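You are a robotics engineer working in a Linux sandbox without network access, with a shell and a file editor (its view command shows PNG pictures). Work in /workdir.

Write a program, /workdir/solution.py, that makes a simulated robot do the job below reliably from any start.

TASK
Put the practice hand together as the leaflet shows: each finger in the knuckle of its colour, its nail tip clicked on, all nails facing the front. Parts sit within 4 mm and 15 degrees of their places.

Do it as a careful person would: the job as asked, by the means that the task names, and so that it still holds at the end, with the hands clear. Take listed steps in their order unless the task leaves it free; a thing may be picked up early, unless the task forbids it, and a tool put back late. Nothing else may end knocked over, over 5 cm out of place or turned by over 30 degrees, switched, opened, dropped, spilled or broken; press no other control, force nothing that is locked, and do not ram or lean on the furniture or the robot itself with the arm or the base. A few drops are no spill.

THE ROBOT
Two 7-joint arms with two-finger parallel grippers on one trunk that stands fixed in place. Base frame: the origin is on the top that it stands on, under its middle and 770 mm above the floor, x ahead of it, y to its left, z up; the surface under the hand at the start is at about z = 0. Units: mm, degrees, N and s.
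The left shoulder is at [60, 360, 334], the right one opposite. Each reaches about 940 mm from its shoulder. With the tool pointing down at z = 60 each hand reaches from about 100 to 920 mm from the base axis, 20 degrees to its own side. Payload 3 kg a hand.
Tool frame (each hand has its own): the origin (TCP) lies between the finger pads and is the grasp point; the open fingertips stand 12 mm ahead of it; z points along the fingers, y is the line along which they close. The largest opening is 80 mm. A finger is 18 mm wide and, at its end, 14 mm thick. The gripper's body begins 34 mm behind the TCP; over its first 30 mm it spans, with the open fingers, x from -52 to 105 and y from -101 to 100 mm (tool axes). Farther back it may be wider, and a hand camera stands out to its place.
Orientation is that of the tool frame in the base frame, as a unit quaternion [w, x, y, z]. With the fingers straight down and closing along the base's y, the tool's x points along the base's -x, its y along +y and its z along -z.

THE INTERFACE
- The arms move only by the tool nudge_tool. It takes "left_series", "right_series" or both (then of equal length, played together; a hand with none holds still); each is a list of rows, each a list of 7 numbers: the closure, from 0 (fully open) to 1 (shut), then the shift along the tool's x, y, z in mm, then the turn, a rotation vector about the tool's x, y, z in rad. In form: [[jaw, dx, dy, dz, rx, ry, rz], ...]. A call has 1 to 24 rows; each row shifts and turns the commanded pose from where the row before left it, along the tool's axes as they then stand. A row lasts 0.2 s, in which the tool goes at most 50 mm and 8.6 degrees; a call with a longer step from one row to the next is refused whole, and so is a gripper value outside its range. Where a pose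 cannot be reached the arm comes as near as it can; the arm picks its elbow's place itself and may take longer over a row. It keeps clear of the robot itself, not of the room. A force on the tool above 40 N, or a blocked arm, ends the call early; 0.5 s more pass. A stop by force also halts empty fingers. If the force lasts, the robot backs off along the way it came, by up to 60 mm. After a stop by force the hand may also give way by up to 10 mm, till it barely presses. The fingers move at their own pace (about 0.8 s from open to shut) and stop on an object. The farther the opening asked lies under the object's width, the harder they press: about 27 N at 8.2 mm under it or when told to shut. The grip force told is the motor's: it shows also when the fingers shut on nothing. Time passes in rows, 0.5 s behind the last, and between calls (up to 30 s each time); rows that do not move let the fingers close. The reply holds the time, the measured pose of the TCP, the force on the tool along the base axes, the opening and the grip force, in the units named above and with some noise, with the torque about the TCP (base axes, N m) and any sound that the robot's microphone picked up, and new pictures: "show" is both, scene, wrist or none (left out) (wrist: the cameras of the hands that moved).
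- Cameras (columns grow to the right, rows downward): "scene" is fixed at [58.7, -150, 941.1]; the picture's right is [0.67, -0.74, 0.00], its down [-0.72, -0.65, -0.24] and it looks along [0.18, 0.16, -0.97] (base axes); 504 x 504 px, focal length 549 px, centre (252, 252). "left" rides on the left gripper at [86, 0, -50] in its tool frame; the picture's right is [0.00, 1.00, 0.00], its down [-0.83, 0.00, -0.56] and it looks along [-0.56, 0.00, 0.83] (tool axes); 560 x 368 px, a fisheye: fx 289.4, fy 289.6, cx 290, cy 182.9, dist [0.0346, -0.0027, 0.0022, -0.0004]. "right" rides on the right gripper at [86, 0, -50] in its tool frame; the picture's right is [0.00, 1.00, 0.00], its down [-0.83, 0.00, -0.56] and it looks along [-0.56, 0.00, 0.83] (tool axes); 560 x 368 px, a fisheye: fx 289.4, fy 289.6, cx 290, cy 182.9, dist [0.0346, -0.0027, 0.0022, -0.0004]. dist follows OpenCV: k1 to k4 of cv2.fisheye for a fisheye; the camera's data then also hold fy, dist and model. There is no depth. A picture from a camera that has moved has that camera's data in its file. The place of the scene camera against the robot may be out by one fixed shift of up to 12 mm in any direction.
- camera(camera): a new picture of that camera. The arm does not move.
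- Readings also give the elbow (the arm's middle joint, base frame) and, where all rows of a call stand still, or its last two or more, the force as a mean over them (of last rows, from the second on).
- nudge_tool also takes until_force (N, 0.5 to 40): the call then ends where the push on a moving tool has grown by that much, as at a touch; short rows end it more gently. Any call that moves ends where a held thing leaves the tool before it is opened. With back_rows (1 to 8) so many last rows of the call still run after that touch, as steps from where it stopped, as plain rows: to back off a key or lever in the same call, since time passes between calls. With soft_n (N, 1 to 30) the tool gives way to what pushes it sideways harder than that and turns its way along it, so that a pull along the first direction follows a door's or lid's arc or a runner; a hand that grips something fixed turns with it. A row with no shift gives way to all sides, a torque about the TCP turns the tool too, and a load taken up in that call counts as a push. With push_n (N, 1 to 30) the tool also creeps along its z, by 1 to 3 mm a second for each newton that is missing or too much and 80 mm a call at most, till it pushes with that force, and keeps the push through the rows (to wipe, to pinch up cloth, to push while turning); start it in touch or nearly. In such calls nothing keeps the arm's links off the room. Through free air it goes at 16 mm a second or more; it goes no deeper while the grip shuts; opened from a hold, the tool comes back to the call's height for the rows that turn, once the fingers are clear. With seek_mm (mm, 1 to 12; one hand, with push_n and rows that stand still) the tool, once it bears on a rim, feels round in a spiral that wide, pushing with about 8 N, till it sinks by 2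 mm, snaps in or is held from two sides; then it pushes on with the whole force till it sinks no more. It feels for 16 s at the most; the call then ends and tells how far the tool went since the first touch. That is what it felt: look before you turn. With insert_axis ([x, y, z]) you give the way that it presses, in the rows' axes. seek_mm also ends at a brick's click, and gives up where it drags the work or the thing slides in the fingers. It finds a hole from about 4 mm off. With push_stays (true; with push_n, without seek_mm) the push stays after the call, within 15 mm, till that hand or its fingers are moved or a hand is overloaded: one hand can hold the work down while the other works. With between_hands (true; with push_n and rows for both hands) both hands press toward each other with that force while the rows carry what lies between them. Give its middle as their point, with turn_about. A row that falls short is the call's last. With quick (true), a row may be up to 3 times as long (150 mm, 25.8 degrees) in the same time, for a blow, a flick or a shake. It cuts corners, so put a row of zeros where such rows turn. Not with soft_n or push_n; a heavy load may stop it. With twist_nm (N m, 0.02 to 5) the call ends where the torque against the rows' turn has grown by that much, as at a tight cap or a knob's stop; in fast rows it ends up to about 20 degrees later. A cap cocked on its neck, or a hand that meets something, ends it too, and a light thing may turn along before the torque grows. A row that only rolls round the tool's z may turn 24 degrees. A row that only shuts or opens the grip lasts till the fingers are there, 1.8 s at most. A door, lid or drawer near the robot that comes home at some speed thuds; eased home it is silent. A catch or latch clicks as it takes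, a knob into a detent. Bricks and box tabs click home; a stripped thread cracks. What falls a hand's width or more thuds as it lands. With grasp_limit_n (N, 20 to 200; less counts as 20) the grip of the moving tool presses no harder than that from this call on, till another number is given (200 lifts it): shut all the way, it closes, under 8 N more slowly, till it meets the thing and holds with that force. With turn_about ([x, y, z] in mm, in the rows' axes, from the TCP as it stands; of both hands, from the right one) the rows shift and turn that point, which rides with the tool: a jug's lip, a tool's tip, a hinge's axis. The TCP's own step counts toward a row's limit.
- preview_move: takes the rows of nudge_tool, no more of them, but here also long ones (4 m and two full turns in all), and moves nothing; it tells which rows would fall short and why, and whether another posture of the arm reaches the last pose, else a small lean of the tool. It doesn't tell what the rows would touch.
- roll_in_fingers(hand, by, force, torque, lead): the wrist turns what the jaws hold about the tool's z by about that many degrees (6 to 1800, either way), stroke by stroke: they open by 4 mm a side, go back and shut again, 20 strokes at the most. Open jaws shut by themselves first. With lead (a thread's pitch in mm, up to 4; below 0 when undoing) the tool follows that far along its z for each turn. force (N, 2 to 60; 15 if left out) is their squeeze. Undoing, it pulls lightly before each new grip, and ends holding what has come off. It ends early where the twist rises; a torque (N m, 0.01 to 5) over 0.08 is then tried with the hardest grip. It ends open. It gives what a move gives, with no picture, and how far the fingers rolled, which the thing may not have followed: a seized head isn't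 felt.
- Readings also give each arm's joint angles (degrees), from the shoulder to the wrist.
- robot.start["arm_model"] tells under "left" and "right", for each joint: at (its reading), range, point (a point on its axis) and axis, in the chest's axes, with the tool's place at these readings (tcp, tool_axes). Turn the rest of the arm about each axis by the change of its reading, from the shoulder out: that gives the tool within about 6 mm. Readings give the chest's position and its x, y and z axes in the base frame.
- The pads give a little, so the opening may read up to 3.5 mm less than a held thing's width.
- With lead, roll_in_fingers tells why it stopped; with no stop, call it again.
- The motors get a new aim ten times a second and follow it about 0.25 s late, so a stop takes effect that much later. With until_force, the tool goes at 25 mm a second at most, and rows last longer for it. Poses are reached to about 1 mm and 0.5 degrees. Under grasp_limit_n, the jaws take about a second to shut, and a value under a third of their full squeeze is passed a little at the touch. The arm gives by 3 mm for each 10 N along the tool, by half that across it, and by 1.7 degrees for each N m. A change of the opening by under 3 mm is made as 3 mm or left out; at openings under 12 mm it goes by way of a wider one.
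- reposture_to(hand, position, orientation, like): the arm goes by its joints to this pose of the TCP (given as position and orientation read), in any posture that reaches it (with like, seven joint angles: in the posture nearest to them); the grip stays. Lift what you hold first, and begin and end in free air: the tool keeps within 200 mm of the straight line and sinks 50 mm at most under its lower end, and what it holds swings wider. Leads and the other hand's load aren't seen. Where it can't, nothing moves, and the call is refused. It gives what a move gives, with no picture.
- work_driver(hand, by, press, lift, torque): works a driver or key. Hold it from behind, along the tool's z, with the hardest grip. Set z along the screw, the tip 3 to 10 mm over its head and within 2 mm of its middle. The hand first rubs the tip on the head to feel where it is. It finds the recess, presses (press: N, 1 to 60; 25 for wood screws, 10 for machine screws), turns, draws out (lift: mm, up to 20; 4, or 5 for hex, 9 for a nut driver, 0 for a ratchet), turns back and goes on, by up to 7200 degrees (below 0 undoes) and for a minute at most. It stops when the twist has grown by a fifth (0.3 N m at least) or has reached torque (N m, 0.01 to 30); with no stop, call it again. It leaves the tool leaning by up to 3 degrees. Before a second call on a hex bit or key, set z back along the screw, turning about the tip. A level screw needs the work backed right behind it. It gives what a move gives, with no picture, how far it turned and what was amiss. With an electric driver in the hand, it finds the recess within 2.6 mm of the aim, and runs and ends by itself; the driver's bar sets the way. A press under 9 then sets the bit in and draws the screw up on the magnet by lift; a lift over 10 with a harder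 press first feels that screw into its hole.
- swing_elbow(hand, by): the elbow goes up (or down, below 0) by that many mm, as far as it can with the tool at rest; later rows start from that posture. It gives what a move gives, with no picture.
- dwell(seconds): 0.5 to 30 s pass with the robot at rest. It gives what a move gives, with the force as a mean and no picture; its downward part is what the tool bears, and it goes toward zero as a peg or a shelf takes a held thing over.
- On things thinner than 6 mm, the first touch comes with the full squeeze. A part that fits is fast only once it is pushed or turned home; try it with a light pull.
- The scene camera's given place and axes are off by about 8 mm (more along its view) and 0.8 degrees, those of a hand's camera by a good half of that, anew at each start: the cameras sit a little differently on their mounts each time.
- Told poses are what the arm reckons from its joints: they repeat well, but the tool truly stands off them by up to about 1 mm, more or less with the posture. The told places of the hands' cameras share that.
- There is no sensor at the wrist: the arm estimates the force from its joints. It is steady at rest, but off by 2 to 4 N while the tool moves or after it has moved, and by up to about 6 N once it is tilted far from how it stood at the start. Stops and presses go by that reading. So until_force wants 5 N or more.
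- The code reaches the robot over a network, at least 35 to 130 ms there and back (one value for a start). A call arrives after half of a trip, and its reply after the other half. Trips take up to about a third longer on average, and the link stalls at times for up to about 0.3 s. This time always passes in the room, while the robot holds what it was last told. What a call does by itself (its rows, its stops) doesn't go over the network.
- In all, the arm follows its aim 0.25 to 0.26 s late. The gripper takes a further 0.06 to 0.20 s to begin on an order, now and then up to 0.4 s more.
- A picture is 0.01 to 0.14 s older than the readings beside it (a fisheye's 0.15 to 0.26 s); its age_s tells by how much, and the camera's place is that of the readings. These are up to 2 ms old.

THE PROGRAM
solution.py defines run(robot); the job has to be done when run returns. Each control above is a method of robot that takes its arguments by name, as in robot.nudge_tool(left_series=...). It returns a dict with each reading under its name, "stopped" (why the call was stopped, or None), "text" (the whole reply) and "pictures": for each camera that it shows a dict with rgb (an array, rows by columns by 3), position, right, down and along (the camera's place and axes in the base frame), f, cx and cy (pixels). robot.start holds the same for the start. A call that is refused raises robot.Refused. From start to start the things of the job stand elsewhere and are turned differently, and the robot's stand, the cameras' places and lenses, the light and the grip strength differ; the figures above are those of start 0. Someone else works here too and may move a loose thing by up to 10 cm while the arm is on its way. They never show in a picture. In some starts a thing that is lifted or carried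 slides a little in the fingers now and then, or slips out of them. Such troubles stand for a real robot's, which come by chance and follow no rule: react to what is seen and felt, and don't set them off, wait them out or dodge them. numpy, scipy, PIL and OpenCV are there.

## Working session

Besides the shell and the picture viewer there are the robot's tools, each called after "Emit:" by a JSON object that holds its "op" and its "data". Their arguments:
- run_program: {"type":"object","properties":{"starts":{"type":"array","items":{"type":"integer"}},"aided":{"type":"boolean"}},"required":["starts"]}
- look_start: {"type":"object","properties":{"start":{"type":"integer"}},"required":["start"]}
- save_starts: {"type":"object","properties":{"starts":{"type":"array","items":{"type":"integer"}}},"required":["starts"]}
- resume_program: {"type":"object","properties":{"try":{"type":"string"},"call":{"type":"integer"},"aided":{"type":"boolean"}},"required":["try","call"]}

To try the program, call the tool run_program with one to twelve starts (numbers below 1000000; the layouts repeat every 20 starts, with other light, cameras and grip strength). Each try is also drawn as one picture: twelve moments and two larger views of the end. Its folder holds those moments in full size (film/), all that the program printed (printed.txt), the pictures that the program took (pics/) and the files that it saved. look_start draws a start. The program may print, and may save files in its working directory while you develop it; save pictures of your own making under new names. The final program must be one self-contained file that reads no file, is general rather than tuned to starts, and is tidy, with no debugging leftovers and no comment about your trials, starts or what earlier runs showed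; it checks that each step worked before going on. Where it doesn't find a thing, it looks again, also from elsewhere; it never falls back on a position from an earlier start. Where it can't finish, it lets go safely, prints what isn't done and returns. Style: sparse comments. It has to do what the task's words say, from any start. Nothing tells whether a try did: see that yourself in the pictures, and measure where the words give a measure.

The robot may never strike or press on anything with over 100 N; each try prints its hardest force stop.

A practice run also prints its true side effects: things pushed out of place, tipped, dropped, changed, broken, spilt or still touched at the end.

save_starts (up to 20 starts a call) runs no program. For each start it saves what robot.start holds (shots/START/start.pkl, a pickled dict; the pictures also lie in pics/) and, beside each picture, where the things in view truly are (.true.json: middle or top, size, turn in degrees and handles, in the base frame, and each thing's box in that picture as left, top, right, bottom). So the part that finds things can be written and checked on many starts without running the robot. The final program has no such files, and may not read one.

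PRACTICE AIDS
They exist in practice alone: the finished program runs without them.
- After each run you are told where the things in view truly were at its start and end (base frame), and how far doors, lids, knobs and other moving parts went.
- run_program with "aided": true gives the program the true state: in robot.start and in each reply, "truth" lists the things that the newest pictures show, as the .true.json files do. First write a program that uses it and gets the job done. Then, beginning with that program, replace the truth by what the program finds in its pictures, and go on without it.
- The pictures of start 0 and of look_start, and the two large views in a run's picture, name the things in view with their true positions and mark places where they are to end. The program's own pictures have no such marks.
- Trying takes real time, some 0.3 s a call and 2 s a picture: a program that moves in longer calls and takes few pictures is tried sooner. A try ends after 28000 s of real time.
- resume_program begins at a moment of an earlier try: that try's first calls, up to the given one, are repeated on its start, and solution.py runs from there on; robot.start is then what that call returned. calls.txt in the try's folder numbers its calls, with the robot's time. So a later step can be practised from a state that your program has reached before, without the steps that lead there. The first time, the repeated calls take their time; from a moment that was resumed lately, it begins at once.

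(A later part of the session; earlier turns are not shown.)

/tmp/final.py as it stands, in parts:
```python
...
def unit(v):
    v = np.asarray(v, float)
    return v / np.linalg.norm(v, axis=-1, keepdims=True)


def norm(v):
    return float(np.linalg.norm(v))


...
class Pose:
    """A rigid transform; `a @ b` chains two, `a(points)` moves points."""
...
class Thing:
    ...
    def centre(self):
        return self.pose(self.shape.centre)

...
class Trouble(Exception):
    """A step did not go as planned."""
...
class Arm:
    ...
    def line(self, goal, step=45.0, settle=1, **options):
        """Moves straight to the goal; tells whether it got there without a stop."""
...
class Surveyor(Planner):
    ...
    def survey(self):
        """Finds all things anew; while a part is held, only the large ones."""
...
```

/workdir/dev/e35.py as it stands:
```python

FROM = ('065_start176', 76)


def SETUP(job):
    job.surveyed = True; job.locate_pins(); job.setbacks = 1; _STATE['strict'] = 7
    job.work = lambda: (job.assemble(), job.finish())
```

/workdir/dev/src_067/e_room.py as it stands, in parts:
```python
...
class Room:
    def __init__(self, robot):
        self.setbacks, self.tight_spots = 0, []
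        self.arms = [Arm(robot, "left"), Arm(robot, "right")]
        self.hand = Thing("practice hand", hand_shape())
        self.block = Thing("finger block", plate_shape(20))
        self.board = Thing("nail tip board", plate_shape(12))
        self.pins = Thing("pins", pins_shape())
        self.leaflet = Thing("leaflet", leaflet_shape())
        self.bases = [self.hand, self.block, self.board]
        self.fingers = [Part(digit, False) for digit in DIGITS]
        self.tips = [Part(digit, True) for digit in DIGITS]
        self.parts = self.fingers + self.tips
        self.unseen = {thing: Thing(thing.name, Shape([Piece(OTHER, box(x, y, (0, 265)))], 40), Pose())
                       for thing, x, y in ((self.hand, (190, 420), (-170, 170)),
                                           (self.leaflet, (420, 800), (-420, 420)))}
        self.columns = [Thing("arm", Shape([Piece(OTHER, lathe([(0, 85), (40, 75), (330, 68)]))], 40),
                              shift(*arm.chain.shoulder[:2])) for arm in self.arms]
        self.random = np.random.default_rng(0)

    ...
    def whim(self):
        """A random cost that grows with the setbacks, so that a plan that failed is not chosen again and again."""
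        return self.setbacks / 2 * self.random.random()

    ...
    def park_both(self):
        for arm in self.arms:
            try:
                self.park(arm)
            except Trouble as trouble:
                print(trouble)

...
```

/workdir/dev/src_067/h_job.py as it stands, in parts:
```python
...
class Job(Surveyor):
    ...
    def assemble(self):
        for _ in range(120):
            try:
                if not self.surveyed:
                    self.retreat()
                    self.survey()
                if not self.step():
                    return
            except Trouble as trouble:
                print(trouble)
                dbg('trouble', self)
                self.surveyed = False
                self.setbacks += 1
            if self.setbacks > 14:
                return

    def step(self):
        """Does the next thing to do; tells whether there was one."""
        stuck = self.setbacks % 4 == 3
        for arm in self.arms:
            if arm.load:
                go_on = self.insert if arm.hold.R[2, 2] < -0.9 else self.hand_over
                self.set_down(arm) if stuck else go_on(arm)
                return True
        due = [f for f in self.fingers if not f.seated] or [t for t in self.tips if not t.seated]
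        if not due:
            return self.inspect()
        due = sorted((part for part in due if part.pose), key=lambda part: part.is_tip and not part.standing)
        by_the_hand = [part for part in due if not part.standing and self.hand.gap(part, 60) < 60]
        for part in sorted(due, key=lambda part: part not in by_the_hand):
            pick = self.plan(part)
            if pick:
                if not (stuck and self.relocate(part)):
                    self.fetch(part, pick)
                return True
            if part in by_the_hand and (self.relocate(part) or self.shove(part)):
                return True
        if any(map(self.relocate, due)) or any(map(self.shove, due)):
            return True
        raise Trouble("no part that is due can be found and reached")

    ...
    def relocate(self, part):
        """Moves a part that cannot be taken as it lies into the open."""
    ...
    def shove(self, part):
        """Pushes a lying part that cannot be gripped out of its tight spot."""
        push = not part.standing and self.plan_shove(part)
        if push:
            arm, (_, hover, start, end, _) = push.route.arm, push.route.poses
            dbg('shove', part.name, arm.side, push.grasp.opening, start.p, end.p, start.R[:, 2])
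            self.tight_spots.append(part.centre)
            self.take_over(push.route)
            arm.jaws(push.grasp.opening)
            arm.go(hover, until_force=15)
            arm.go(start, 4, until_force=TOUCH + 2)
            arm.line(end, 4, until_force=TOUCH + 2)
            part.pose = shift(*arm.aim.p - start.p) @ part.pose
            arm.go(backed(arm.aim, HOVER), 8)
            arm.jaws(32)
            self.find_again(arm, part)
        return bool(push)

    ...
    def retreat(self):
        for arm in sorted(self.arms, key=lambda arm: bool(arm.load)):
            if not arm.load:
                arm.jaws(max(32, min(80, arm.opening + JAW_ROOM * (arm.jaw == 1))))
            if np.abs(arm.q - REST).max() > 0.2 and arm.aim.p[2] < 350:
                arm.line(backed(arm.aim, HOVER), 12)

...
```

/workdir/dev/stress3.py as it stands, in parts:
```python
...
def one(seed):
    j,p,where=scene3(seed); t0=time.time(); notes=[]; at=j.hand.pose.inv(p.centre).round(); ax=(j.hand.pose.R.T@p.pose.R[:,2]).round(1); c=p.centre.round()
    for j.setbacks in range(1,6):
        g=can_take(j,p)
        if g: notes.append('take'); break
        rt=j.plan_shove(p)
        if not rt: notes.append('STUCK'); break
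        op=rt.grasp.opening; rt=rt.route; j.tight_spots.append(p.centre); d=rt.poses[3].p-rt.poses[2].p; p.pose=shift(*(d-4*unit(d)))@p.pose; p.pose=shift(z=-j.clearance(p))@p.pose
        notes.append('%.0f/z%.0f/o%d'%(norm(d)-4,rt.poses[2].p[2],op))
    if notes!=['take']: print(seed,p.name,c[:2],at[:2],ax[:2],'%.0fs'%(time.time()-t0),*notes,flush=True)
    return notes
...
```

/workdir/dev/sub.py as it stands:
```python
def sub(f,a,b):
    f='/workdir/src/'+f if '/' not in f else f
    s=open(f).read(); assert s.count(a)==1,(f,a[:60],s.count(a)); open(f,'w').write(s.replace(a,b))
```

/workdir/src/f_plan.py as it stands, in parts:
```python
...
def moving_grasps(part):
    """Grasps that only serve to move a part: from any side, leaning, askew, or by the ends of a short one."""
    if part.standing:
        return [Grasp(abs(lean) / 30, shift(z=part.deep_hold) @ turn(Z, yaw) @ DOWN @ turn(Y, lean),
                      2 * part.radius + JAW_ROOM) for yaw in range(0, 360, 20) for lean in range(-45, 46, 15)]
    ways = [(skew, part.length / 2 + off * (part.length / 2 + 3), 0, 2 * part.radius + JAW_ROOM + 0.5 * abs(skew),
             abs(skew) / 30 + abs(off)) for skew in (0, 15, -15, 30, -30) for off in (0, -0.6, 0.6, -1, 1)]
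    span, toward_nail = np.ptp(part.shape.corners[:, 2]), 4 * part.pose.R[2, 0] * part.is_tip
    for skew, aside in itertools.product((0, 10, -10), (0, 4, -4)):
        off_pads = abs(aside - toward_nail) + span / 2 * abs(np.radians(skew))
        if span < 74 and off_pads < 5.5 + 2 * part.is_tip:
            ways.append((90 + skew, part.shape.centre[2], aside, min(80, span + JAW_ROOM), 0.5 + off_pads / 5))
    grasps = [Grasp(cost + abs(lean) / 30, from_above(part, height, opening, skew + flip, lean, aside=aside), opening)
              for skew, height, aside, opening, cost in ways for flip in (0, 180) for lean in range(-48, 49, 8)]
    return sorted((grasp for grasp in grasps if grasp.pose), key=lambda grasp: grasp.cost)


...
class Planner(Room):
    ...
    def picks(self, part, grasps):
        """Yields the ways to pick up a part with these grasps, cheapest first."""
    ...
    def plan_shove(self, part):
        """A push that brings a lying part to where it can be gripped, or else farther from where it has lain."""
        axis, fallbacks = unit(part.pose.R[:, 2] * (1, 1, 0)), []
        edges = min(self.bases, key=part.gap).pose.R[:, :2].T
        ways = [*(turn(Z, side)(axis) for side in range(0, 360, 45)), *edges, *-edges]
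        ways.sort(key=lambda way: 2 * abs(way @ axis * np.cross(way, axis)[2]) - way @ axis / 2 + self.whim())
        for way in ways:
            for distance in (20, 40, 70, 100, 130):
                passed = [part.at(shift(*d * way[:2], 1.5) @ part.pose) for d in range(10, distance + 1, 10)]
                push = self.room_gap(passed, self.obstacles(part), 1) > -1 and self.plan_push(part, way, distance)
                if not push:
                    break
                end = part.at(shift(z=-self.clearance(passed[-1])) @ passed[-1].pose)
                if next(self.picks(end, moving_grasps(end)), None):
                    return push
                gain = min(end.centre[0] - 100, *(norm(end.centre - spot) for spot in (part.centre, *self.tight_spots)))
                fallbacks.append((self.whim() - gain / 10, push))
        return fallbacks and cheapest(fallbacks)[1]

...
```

```bash
cd /workdir/dev; cat dbg.py | head -120; cat e33.py e34.py; cat build.sh; grep -n "shove\|confirm middle nail\|parts " ../runs/066*/log.txt | head -60
```

```text
import pickle, time, traceback
np.set_printoptions(suppress=True, precision=2, linewidth=220)
FROM = None
_LOG = open('log.txt', 'w'); _SHOTS = []; _T0 = time.time(); _STATE = {'calls': 0, 'clock': 0, 'truth': {}, 'job': None}


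def _overlay(v, things, centre, half=60, zoom=3):
    c = np.round(v.project(centre)).astype(int)
    M = np.array([[zoom, 0, -zoom * (c[0] - half)], [0, zoom, -zoom * (c[1] - half)]], float)
    im = cv2.warpAffine(np.ascontiguousarray(v.rgb[..., ::-1]), M, (2 * half * zoom,) * 2, flags=cv2.INTER_CUBIC)
    for t in things:
        o = v.outline(t, [x for x in _STATE['job'].things() if x.name != t.name])
        for u in o.pixels if o else []:
            x, y = np.round(M @ np.r_[u, 1]).astype(int)
            if 0 <= x < im.shape[1] and 0 <= y < im.shape[0]: im[y, x] = (255, 255, 0)
    return im[::-1, ::-1].copy()


def _pv(v): return dict(rgb=v.rgb, cells=v.cells, pose=(v.pose.p, v.pose.R), side=[a.side for a in _STATE['job'].arms if a.camera is v.camera][0],
                        carried=[(t.name, t.pose.p, t.pose.R, getattr(t, 'opening', None)) for t in v.carried], opening=v.opening)


def _world():
    j = _STATE['job']
    return dict(things={t.name: (t.pose.p, t.pose.R) for t in (*j.bases, j.leaflet, *j.parts) if t.pose is not None},
                seated=[p.name for p in j.parts if p.seated],
                arms=[dict(cam=(a.camera.pose.p, a.camera.pose.R), q=a.q, pose=(a.pose.p, a.pose.R), aim=(a.aim.p, a.aim.R), jaw=a.jaw, wood=list(a.camera.wood), opening=a.opening, load=a.load and a.load.name,
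                           hold=a.hold and (a.hold.p, a.hold.R)) for a in j.arms])


def dbg(tag, *args):
    out = []
    thing = next((a for a in args if isinstance(a, Thing)), None)
    views = next((a for a in args if isinstance(a, list) and a and isinstance(a[0], View)), None)
    for a in args:
        if isinstance(a, Thing): out.append(a.name)
        elif isinstance(a, (float, np.floating)): out.append('%.2f' % a)
        elif a is views or isinstance(a, Room): pass
        else: out.append(str(a)[:200])
    n = ''
    if views or tag == 'trouble':
        n = '#%d' % len(_SHOTS)
        _SHOTS.append(dict(tag=tag, name=thing and thing.name, views=[_pv(v) for v in views or []], world=_world()))
        if thing:
            c = thing.pose((0, 0, 125)) if thing is _STATE['job'].hand else thing.centre
            cv2.imwrite('s%03d_%s.jpg' % (len(_SHOTS) - 1, tag), _overlay(views[-1], [thing], c, 90 if thing is _STATE['job'].hand else 75, 2 if thing is _STATE['job'].hand else 3))
    if tag == 'trouble':
        import sys
        out.append(str(sys.exc_info()[1]) + ' @ ' + ' '.join('%s:%d' % (f.name, f.lineno) for f in traceback.extract_tb(sys.exc_info()[2])))
        _STATE['troubles'] = _STATE.get('troubles', 0) + 1
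    if tag == 'survey':
        j = _STATE['job']
        out += ['\n     %s %s z%.2f yaw%.0f' % (t.name, t.centre.round(1), t.pose.R[2, 2], np.degrees(np.arctan2(t.pose.R[1, 0], t.pose.R[0, 0]))) for t in j.things()]
    print('c%d t%.0f r%.0f %s%s' % (_STATE['calls'], _STATE['clock'], time.time() - _T0, tag, n), *out, file=_LOG, flush=True)
    if tag == 'trouble' and _STATE['troubles'] >= _STATE.get('strict', 5): raise SystemExit


class _Spy:
    def __init__(s, robot):
        s._r = robot; s.start = robot.start; s.Refused = robot.Refused

    def __getattr__(s, k):
        f = getattr(s._r, k)

        def call(**kw):
            o = f(**kw); _STATE['calls'] += 1; _STATE['clock'] = o.get('clock', _STATE['clock'])
            if o.get('stopped') and 'as much as was asked' not in o['stopped'] or 'heard' in o['text'] or 'out of reach' in o['text']:
                dbg('  !' + k, o['stopped'], [l for l in o['text'].split('\n') if 'heard' in l or 'reach' in l])
            return o
        return call


_view_init = View.__init__
def _vi(self, picture, arm):
    _view_init(self, picture, arm); self.opening = arm.opening
View.__init__ = _vi


def run(robot):
    job = _STATE['job'] = RESUME(robot, *FROM) if FROM else Job(_Spy(robot))
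    try:
        SETUP(job)
        job.work()
    except SystemExit:
        print('too many troubles')
    except Exception:
        print(traceback.format_exc()[-900:])
    finally:
        dbg('end')
        pickle.dump(dict(shots=_SHOTS, world=_world(), start={k: v for k, v in job.arms[0].robot.start.items() if k != 'truth'}), open('data.pkl', 'wb'))


def SETUP(job):
    pass


def RESUME(robot, name, shot):
    """Dev only: a job in the state of a shot of an earlier run."""
    import glob
    D = pickle.load(open(glob.glob('/workdir/runs/%s*' % name)[0] + '/data.pkl', 'rb'))
    now = robot.start
    spy = _Spy(robot); spy.start = D['start']
    job = _STATE['job'] = Job(spy)
    W = D['shots'][shot]['world']
    things = {t.name: t for t in (*job.bases, job.leaflet, *job.parts)}
    for n, t in things.items():
        t.pose = Pose(*W['things'][n]) if n in W['things'] else None
        if t in job.parts: t.seated = n in W['seated']
    for a, w in zip(job.arms, W['arms']):
        a.camera.pose = Pose(*w['cam']); a.read(now); a.aim = Pose(*w['aim']) if 'aim' in w and norm(w['pose'][0] - a.pose.p) < 0.3 else a.pose
        a.camera.wood = list(w.get('wood', []))
        a.load = w['load'] and things[w['load']]; a.hold = w['hold'] and Pose(*w['hold'])
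        a.jaw = w.get('jaw', 1 if a.load else 1 - a.opening / 80)
    return job

FROM = ('046_start124', 31)


def SETUP(job):
    job.surveyed = True; job.locate_pins(); job.setbacks = 1
    job.tips_all = job.tips
    def stop():
        if all(f.seated for f in job.fingers): raise SystemExit
        return Job.step(job)
    job.step = stop

FROM = ('055_start161', 92)


def SETUP(job):
    job.surveyed = True; job.locate_pins()
    job.rise(min(job.arms, key=lambda a: norm(a.pose.p - job.hand.pose.p)))
    job.work = lambda: (job.assemble(), job.finish())
#!/bin/sh
cd /workdir; cat src/*.py "$@" > solution.py
1:c0 t0 r430 shove middle nail tip left 0 [358.21  49.77  14.57] [366.22   6.5   14.57] [-0.09 -0.08 -0.99]
22:c20 t808 r458 confirm middle nail tip 0.81 [364. -29.   9.]
23:c20 t808 r458 parts 1 1 1
24:c26 t817 r464 confirm middle nail tip 0.77 [365. -29.   9.]
25:c26 t817 r464 parts 1 0 0
26:c26 t817 r551 shove middle nail tip left 80 [328.53 -95.    30.21] [356.28 -60.85  30.21] [-0.39  0.32 -0.87]
35:c38 t881 r568 parts 0 1 0
74:c86 t954 r610 confirm middle nail tip 0.00 [365. -28.   9.]
75:c86 t954 r610 parts 1 1 1
94:c101 t985 r623 confirm middle nail tip 0.73 [364. -28.  10.]
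95:c101 t985 r623 parts 1 0 0
96:c101 t985 r703 shove middle nail tip left 0 [338.82   0.59  30.21] [357.22 -14.82  30.21] [-0.32 -0.38 -0.87]
107:c116 t1051 r721 confirm middle nail tip 0.76 [365. -30.  10.]
108:c116 t1051 r721 parts 1 1 1
117:c126 t1069 r729 confirm middle nail tip 0.72 [365. -31.  10.]
118:c126 t1069 r729 parts 1 0 0
119:c126 t1069 r831 shove middle nail tip left 80 [328.36 -95.86  30.21] [356.74 -62.24  30.21] [-0.38  0.32 -0.87]
128:c138 t1131 r846 parts 0 1 0
179:c192 t1217 r894 confirm middle nail tip 0.88 [366. -31.   9.]
180:c192 t1217 r894 parts 1 1 1
195:c205 t1245 r907 confirm middle nail tip 0.76 [366. -31.  10.]
196:c205 t1245 r907 parts 1 0 0
197:c205 t1245 r1012 shove middle nail tip left 80 [329.42 -96.25  30.21] [357.48 -62.36  30.21] [-0.39  0.32 -0.87]
208:c218 t1310 r1029 parts 0 1 0
259:c273 t1402 r1078 confirm middle nail tip 0.00 [365. -29.   9.]
260:c273 t1402 r1078 parts 1 1 1
267:c282 t1417 r1087 confirm middle nail tip 0.78 [366. -31.  10.]
268:c282 t1417 r1087 parts 1 0 0
269:c282 t1417 r1183 shove middle nail tip left 80 [328.7  -95.93  30.21] [357.01 -62.25  30.21] [-0.38  0.32 -0.87]
278:c294 t1480 r1201 parts 0 1 0
325:c346 t1565 r1252 confirm middle nail tip 0.00 [366. -31.  12.]
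326:c346 t1565 r1252 parts 1 1 1
341:c359 t1592 r1266 confirm middle nail tip 0.77 [366. -31.  10.]
342:c359 t1592 r1266 parts 1 0 0
343:c359 t1592 r1353 shove middle nail tip left 0 [340.12  -1.52  30.21] [358.53 -16.93  30.21] [-0.32 -0.38 -0.87]
366:c380 t1669 r1375 confirm middle nail tip 0.46 [374. -42.  19.]
367:c380 t1669 r1375 parts 1 1 1
368:c386 t1676 r1379 confirm middle nail tip 0.74 [368. -47.   9.]
369:c386 t1676 r1379 parts 1 0 0
370:c386 t1676 r1441 shove middle nail tip right 80 [323.02  17.51  30.21] [338.14  -1.13  30.21] [-0.39 -0.32 -0.87]
373:c398 t1736 r1463 confirm middle nail tip 0.81 [372. -54.   9.]
374:c398 t1736 r1463 parts 1 1 1
375:c401 t1739 r1466 confirm middle nail tip 0.79 [372. -55.   9.]
376:c401 t1739 r1466 parts 1 0 0
377:c401 t1739 r1537 shove middle nail tip right 80 [383.62 -66.32  28.07] [ 430.4  -123.66   28.07] [-0.09 -0.08 -0.99]
404:c427 t1822 r1573 confirm middle nail tip 0.78 [379. -98.  10.]
405:c427 t1822 r1573 parts 1 0 0
445:c466 t1936 r1728 confirm middle nail tip 0.79 [440. 185.  10.]
446:c466 t1936 r1728 parts 1 0 0
476:c500 t2064 r1901 confirm middle nail tip 0.77 [441. 182.  10.]
477:c500 t2064 r1901 parts 1 0 0
```

```bash
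cd /workdir/dev; cat > /tmp/p.py <<'E'
from sub import sub
sub('f_plan.py','for yaw in range(0, 360, 20) for lean in range(-45, 46, 15)]','for yaw in range(0, 360, 15) for lean in range(-30, 31, 15)]')
sub('f_plan.py','''        """A push that brings a lying part to where it can be gripped, or else farther from where it has lain."""
        axis, fallbacks''','''        """A push that brings a lying part to where it can be gripped, or else farther from where it has lain."""
        def failures(way):
            return sum(norm(part.centre - spot) < 10 and way @ other > 0.9 for spot, other in self.pushes)

        spots = [part.centre] + [spot for spot, _ in self.pushes]
        axis, fallbacks''')
sub('f_plan.py','''                if next(self.picks(end, moving_grasps(end)), None):
                    return push
                gain = min(end.centre[0] - 100, *(norm(end.centre - spot) for spot in (part.centre, *self.tight_spots)))
                fallbacks.append((self.whim() - gain / 10, push))''','''                if not failures(way) and next(self.picks(end, moving_grasps(end)), None):
                    return push
                gain = min(end.centre[0] - 100, *(norm(end.centre - spot) for spot in spots))
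                fallbacks.append((self.whim() + 10 * failures(way) - gain / 10, push))''')
sub('e_room.py','self.setbacks, self.tight_spots = 0, []','self.setbacks, self.pushes = 0, []')
sub('h_job.py','self.tight_spots.append(part.centre)','self.pushes.append((part.centre, unit(end.p - start.p)))')
sub('h_job.py','if self.setbacks > 14:','if self.setbacks > 20:')
sub('h_job.py','''        raise Trouble("no part that is due can be found and reached")''','''        self.setbacks += 2
        raise Trouble("no part that is due can be found and reached")''')
E
PYTHONPATH=. python3 /tmp/p.py
sed -i 's/j.tight_spots.append(p.centre); d=rt.poses\[3\].p-rt.poses\[2\].p;/d=rt.poses[3].p-rt.poses[2].p; j.pushes.append((p.centre,unit(d)));/' stress3.py
cat > e36.py <<'E'

_moving = moving_grasps
def moving_grasps(part):
    return [g for g in _moving(part) if abs((part.pose @ g.pose).R[2, 2]) < 0.72]


def SETUP(job):
    def work():
        for arm in job.arms:
            arm.line(Pose(arm.aim.p + (-40, 0, max(0, 380 - arm.aim.p[2])), arm.aim.R))
        job.survey()
        for part in [p for p in job.parts if not p.standing][:3]:
            try:
                before = part.centre
                ok = job.relocate(part)
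                print(part.name, ok, before.round(), part.pose and part.centre.round())
            except Trouble as t:
                print(part.name, t); job.retreat(); job.survey()
        job.park_both()
    job.work = work
E
cd /workdir; sh dev/build.sh dev/dbg.py dev/e36.py
```

```text
(no output)
```

Emit:
{"op": "run_program", "data": {"starts": [8,15]}}

```text
start 8: the program ran to its end; ended at 359 s after 181 calls; force stops 0; side effects: none; picture: runs/068_start8/film.png
truly, at the start (base frame, mm): practice hand middle [271.0, -33.0, 66.0], turned -93.0 degrees; practice thumb middle [212.0, 362.0, 10.0], turned 180.0 degrees; practice index finger middle [341.0, 171.0, 40.0], turned -105.0 degrees; practice middle finger middle [269.0, 249.0, 45.0], turned -77.0 degrees; practice ring finger middle [336.0, 226.0, 42.0], turned -60.0 degrees; practice little finger middle [274.0, 193.0, 34.0], turned -95.0 degrees; red nail tip middle [228.0, -207.0, 21.0], turned -153.0 degrees; yellow nail tip middle [301.0, -235.0, 31.0], turned -86.0 degrees; green nail tip middle [234.0, -257.0, 31.0], turned -74.0 degrees; blue nail tip middle [301.0, -196.0, 20.0], turned 20.0 degrees; purple nail tip middle [282.0, -280.0, 20.0], turned -28.0 degrees; practice hand leaflet middle [621.0, -55.0, 133.0], turned -89.0 degrees; nail tip board middle [272.0, -232.0, 9.0], turned -96.0 degrees; finger block middle [307.0, 224.0, 10.0], turned -85.0 degrees; hair roller middle [350.0, -754.0, 133.0], turned -180.0 degrees
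truly, at the end (base frame, mm): practice hand middle [271.0, -33.0, 66.0], turned -93.0 degrees; practice thumb middle [443.0, 270.0, 10.0], turned -6.0 degrees; practice index finger middle [341.0, 171.0, 40.0], turned -105.0 degrees; practice middle finger middle [269.0, 249.0, 45.0], turned -77.0 degrees; practice ring finger middle [336.0, 226.0, 42.0], turned -60.0 degrees; practice little finger middle [274.0, 193.0, 34.0], turned -95.0 degrees; red nail tip middle [228.0, -207.0, 21.0], turned -153.0 degrees; yellow nail tip middle [300.0, -233.0, 31.0], turned -91.0 degrees; green nail tip middle [234.0, -257.0, 31.0], turned -74.0 degrees; blue nail tip middle [409.0, -330.0, 8.0], turned 92.0 degrees; purple nail tip middle [410.0, -211.0, 8.0], turned -6.0 degrees
thumb finger True [213. 362.  10.] [443. 270.  11.]
ring nail tip True [ 302. -196.   21.] [ 409. -330.    9.]
little nail tip True [ 282. -280.   20.] [ 410. -211.    8.]

start 15: the program ran to its end; ended at 284 s after 147 calls; force stops 0; side effects: none; picture: runs/068_start15/film.png
truly, at the start (base frame, mm): practice hand middle [266.0, -24.0, 66.0], turned -101.0 degrees; practice thumb middle [319.0, 289.0, 29.0], turned -84.0 degrees; practice index finger middle [309.0, 179.0, 40.0], turned -116.0 degrees; practice middle finger middle [252.0, 268.0, 45.0], turned -88.0 degrees; practice ring finger middle [314.0, 234.0, 42.0], turned -71.0 degrees; practice little finger middle [246.0, 213.0, 34.0], turned -106.0 degrees; red nail tip middle [241.0, -198.0, 21.0], turned -123.0 degrees; yellow nail tip middle [314.0, -240.0, 31.0], turned -73.0 degrees; green nail tip middle [253.0, -276.0, 31.0], turned -61.0 degrees; blue nail tip middle [288.0, -122.0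, 8.0], turned 90.0 degrees; purple nail tip middle [338.0, -302.0, 20.0], turned 41.0 degrees; practice hand leaflet middle [620.0, -84.0, 133.0], turned -103.0 degrees; finger block middle [284.0, 237.0, 10.0], turned -96.0 degrees; nail tip board middle [285.0, -244.0, 9.0], turned -83.0 degrees
truly, at the end (base frame, mm): practice hand middle [266.0, -24.0, 66.0], turned -101.0 degrees; practice thumb middle [319.0, 289.0, 29.0], turned -84.0 degrees; practice index finger middle [309.0, 179.0, 40.0], turned -116.0 degrees; practice middle finger middle [252.0, 268.0, 45.0], turned -88.0 degrees; practice ring finger middle [314.0, 234.0, 42.0], turned -71.0 degrees; practice little finger middle [246.0, 213.0, 34.0], turned -106.0 degrees; red nail tip middle [471.0, 242.0, 9.0], turned -175.0 degrees; yellow nail tip middle [313.0, -240.0, 31.0], turned -73.0 degrees; green nail tip middle [252.0, -276.0, 31.0], turned -61.0 degrees; blue nail tip middle [288.0, -122.0, 8.0], turned 90.0 degrees; purple nail tip middle [440.0, 126.0, 8.0], turned -176.0 degrees
ring nail tip False [ 288. -121.    9.] [ 288. -121.    9.]
little nail tip True [ 337. -301.   22.] [439. 126.   9.]
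thumb nail tip True [ 241. -197.   22.] [470. 243.  10.]
```

```bash
cd /workdir; sh dev/build.sh dev/dbg.py dev/e35.py
```

```text
(no output)
```

Emit:
{"op": "resume_program", "data": {"try": "065_start176", "call": 452}}

```text
start 176: the program ran to its end; ended at 3089 s after 933 calls; force stops 0; side effects: none; picture: runs/069_start176/film.png
truly, at the start (base frame, mm): practice hand middle [300.0, -34.0, 66.0], turned -78.0 degrees; practice thumb middle [331.0, 261.0, 29.0], turned -90.0 degrees; practice index finger middle [308.0, 153.0, 40.0], turned -122.0 degrees; practice middle finger middle [262.0, 248.0, 45.0], turned -94.0 degrees; practice ring finger middle [320.0, 207.0, 42.0], turned -77.0 degrees; practice little finger middle [250.0, 193.0, 34.0], turned -112.0 degrees; red nail tip middle [238.0, -201.0, 31.0], turned -103.0 degrees; yellow nail tip middle [302.0, -240.0, 20.0], turned 98.0 degrees; green nail tip middle [241.0, -285.0, 21.0], turned -98.0 degrees; blue nail tip middle [302.0, -172.0, 31.0], turned -96.0 degrees; purple nail tip middle [306.0, -282.0, 31.0], turned -74.0 degrees; practice hand leaflet middle [579.0, -136.0, 133.0], turned -72.0 degrees
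truly, at the end (base frame, mm): practice hand middle [299.0, -34.0, 66.0], turned -78.0 degrees; practice thumb middle [284.0, 35.0, 98.0], turned -78.0 degrees; practice index finger middle [290.0, 4.0, 147.0], turned -78.0 degrees; practice middle finger middle [297.0, -23.0, 156.0], turned -78.0 degrees; practice ring finger middle [302.0, -50.0, 150.0], turned -78.0 degrees; practice little finger middle [307.0, -74.0, 133.0], turned -78.0 degrees; red nail tip middle [280.0, 54.0, 125.0], turned -75.0 degrees; yellow nail tip middle [289.0, 9.0, 191.0], turned -79.0 degrees; green nail tip middle [296.0, -23.0, 206.0], turned -77.0 degrees; blue nail tip middle [303.0, -54.0, 197.0], turned -79.0 degrees; purple nail tip middle [308.0, -84.0, 171.0], turned -78.0 degrees
the index nail tip slipped out
the practice hand is complete
```

```bash
cd /workdir; grep -n "shove\|trouble\|set down" runs/069*/log.txt | cut -c1-170 | head -30; tail -1 runs/069*/log.txt; cd dev; python3 final.py; grep -n "#" ../solution.py | cut -c1-140; grep -n "open(\|pickle\|import " ../solution.py
```

```text
1:c0 t0 r67 shove middle nail tip left 0 [358.21  49.77  14.57] [366.22   6.5   14.57] [-0.09 -0.08 -0.99]
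26:c26 t818 r200 shove middle nail tip right 80 [327.33 -95.21  30.21] [355.62 -61.5   30.21] [-0.38  0.32 -0.87]
82:c95 t968 r378 shove middle nail tip left 0 [339.11  -0.36  30.21] [357.38 -15.92  30.21] [-0.32 -0.38 -0.87]
105:c120 t1047 r506 shove middle nail tip right 80 [408.29 -99.37  13.52] [403.41 -75.87  13.51] [ 0.  0. -1.]
144:c151 t1143 r614 shove middle nail tip left 0 [365.    19.27  15.57] [369.89  -4.23  15.57] [-0.19 -0.17 -0.97]
197:c188 t1254 r758 shove middle nail tip right 80 [ 363.23 -114.33   29.07] [412.93 -59.5   29.07] [-0.25 -0.08 -0.97]
242:c221 t1355 r849 shove middle nail tip right 80 [419.22 -60.62  26.07] [379.29 -79.11  26.07] [-0.11 -0.05 -0.99]
279:c252 t1450 r938 shove middle nail tip right 80 [ 395.03 -101.89   27.07] [410.11 -60.55  27.07] [-0.2  -0.17 -0.97]
361:c333 t1628 r1081 shove middle nail tip right 80 [390.7  -92.44  27.07] [406.92 -51.54  27.07] [-0.2  -0.16 -0.97]
443:c415 t1805 r1227 shove middle nail tip left 80 [338.83  62.97  15.57] [358.32  23.53  15.57] [-0.23 -0.11 -0.97]
480:c444 t1897 r1309 shove middle nail tip right 80 [324.92  18.45  30.21] [340.32   0.04  30.21] [-0.38 -0.32 -0.87]
509:c469 t1978 r1349 shove middle nail tip right 80 [386.95 -69.    27.07] [402.77 -87.05  27.07] [-0.19 -0.17 -0.97]
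544:c497 t2046 r1391 shove middle nail tip right 80 [387.64 -92.35  27.07] [ 409.53 -102.18   27.07] [-0.21 -0.15 -0.97]
577:c534 t2129 r1483 set down middle nail tip [433.81 176.99  16.86]
608:c568 t2260 r1694 set down middle nail tip [436.77 177.32  16.24]
717:c687 t2539 r1971 trouble#17 the index nail tip slipped out @ assemble:1715 step:1731 insert:1852 take_over:1186 travel:1120 <genexpr>:1120 swing:963 read:900
827:c760 t2664 r2062 shove index nail tip right 0 [347.62 100.08  15.06] [245.98 122.1   15.24] [-0.05 -0.25 -0.97]
850:c795 t2761 r2122 set down index nail tip [443.08 169.13  14.15]
881:c830 t2857 r2201 set down index nail tip [433.8  180.24  14.58]
c933 t3088 r2392 end
1994 lines
88:# Shapes. A part's z runs from its foot to its top and its nail faces -y.
185:        order = cKDTree(points, leafsize=1).indices  # so that every n-th point is an even sample, too
334:# Pictures, and fitting shapes to their edges.
339:# Colours as pinkness, warmth and lightness against the table's wood: label, mean, spread.
592:# Searching the pictures for things, by the colours that their shapes would show.
768:# Arms: kinematics and moves.
983:# The room: what stands where, and safe ways through it.
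1183:# Planning: where to look from, how to take hold and where to hand over.
1450:# Finding out where everything is.
1630:        pieces = 1 if slant < 5 else 2  # an upright finger's ring lies in shade
1666:# The job.
1951:        upright = [tip for tip in self.tips if abs(tip.digit.fan) < 20]  # the thumb always rests on its socket's wall
1:import copy
2:import functools
3:import itertools
4:from collections import namedtuple
6:import cv2
7:import numpy as np
8:from scipy.linalg import block_diag
9:from scipy.spatial import ConvexHull, cKDTree
10:from scipy.spatial.transform import Rotation
```

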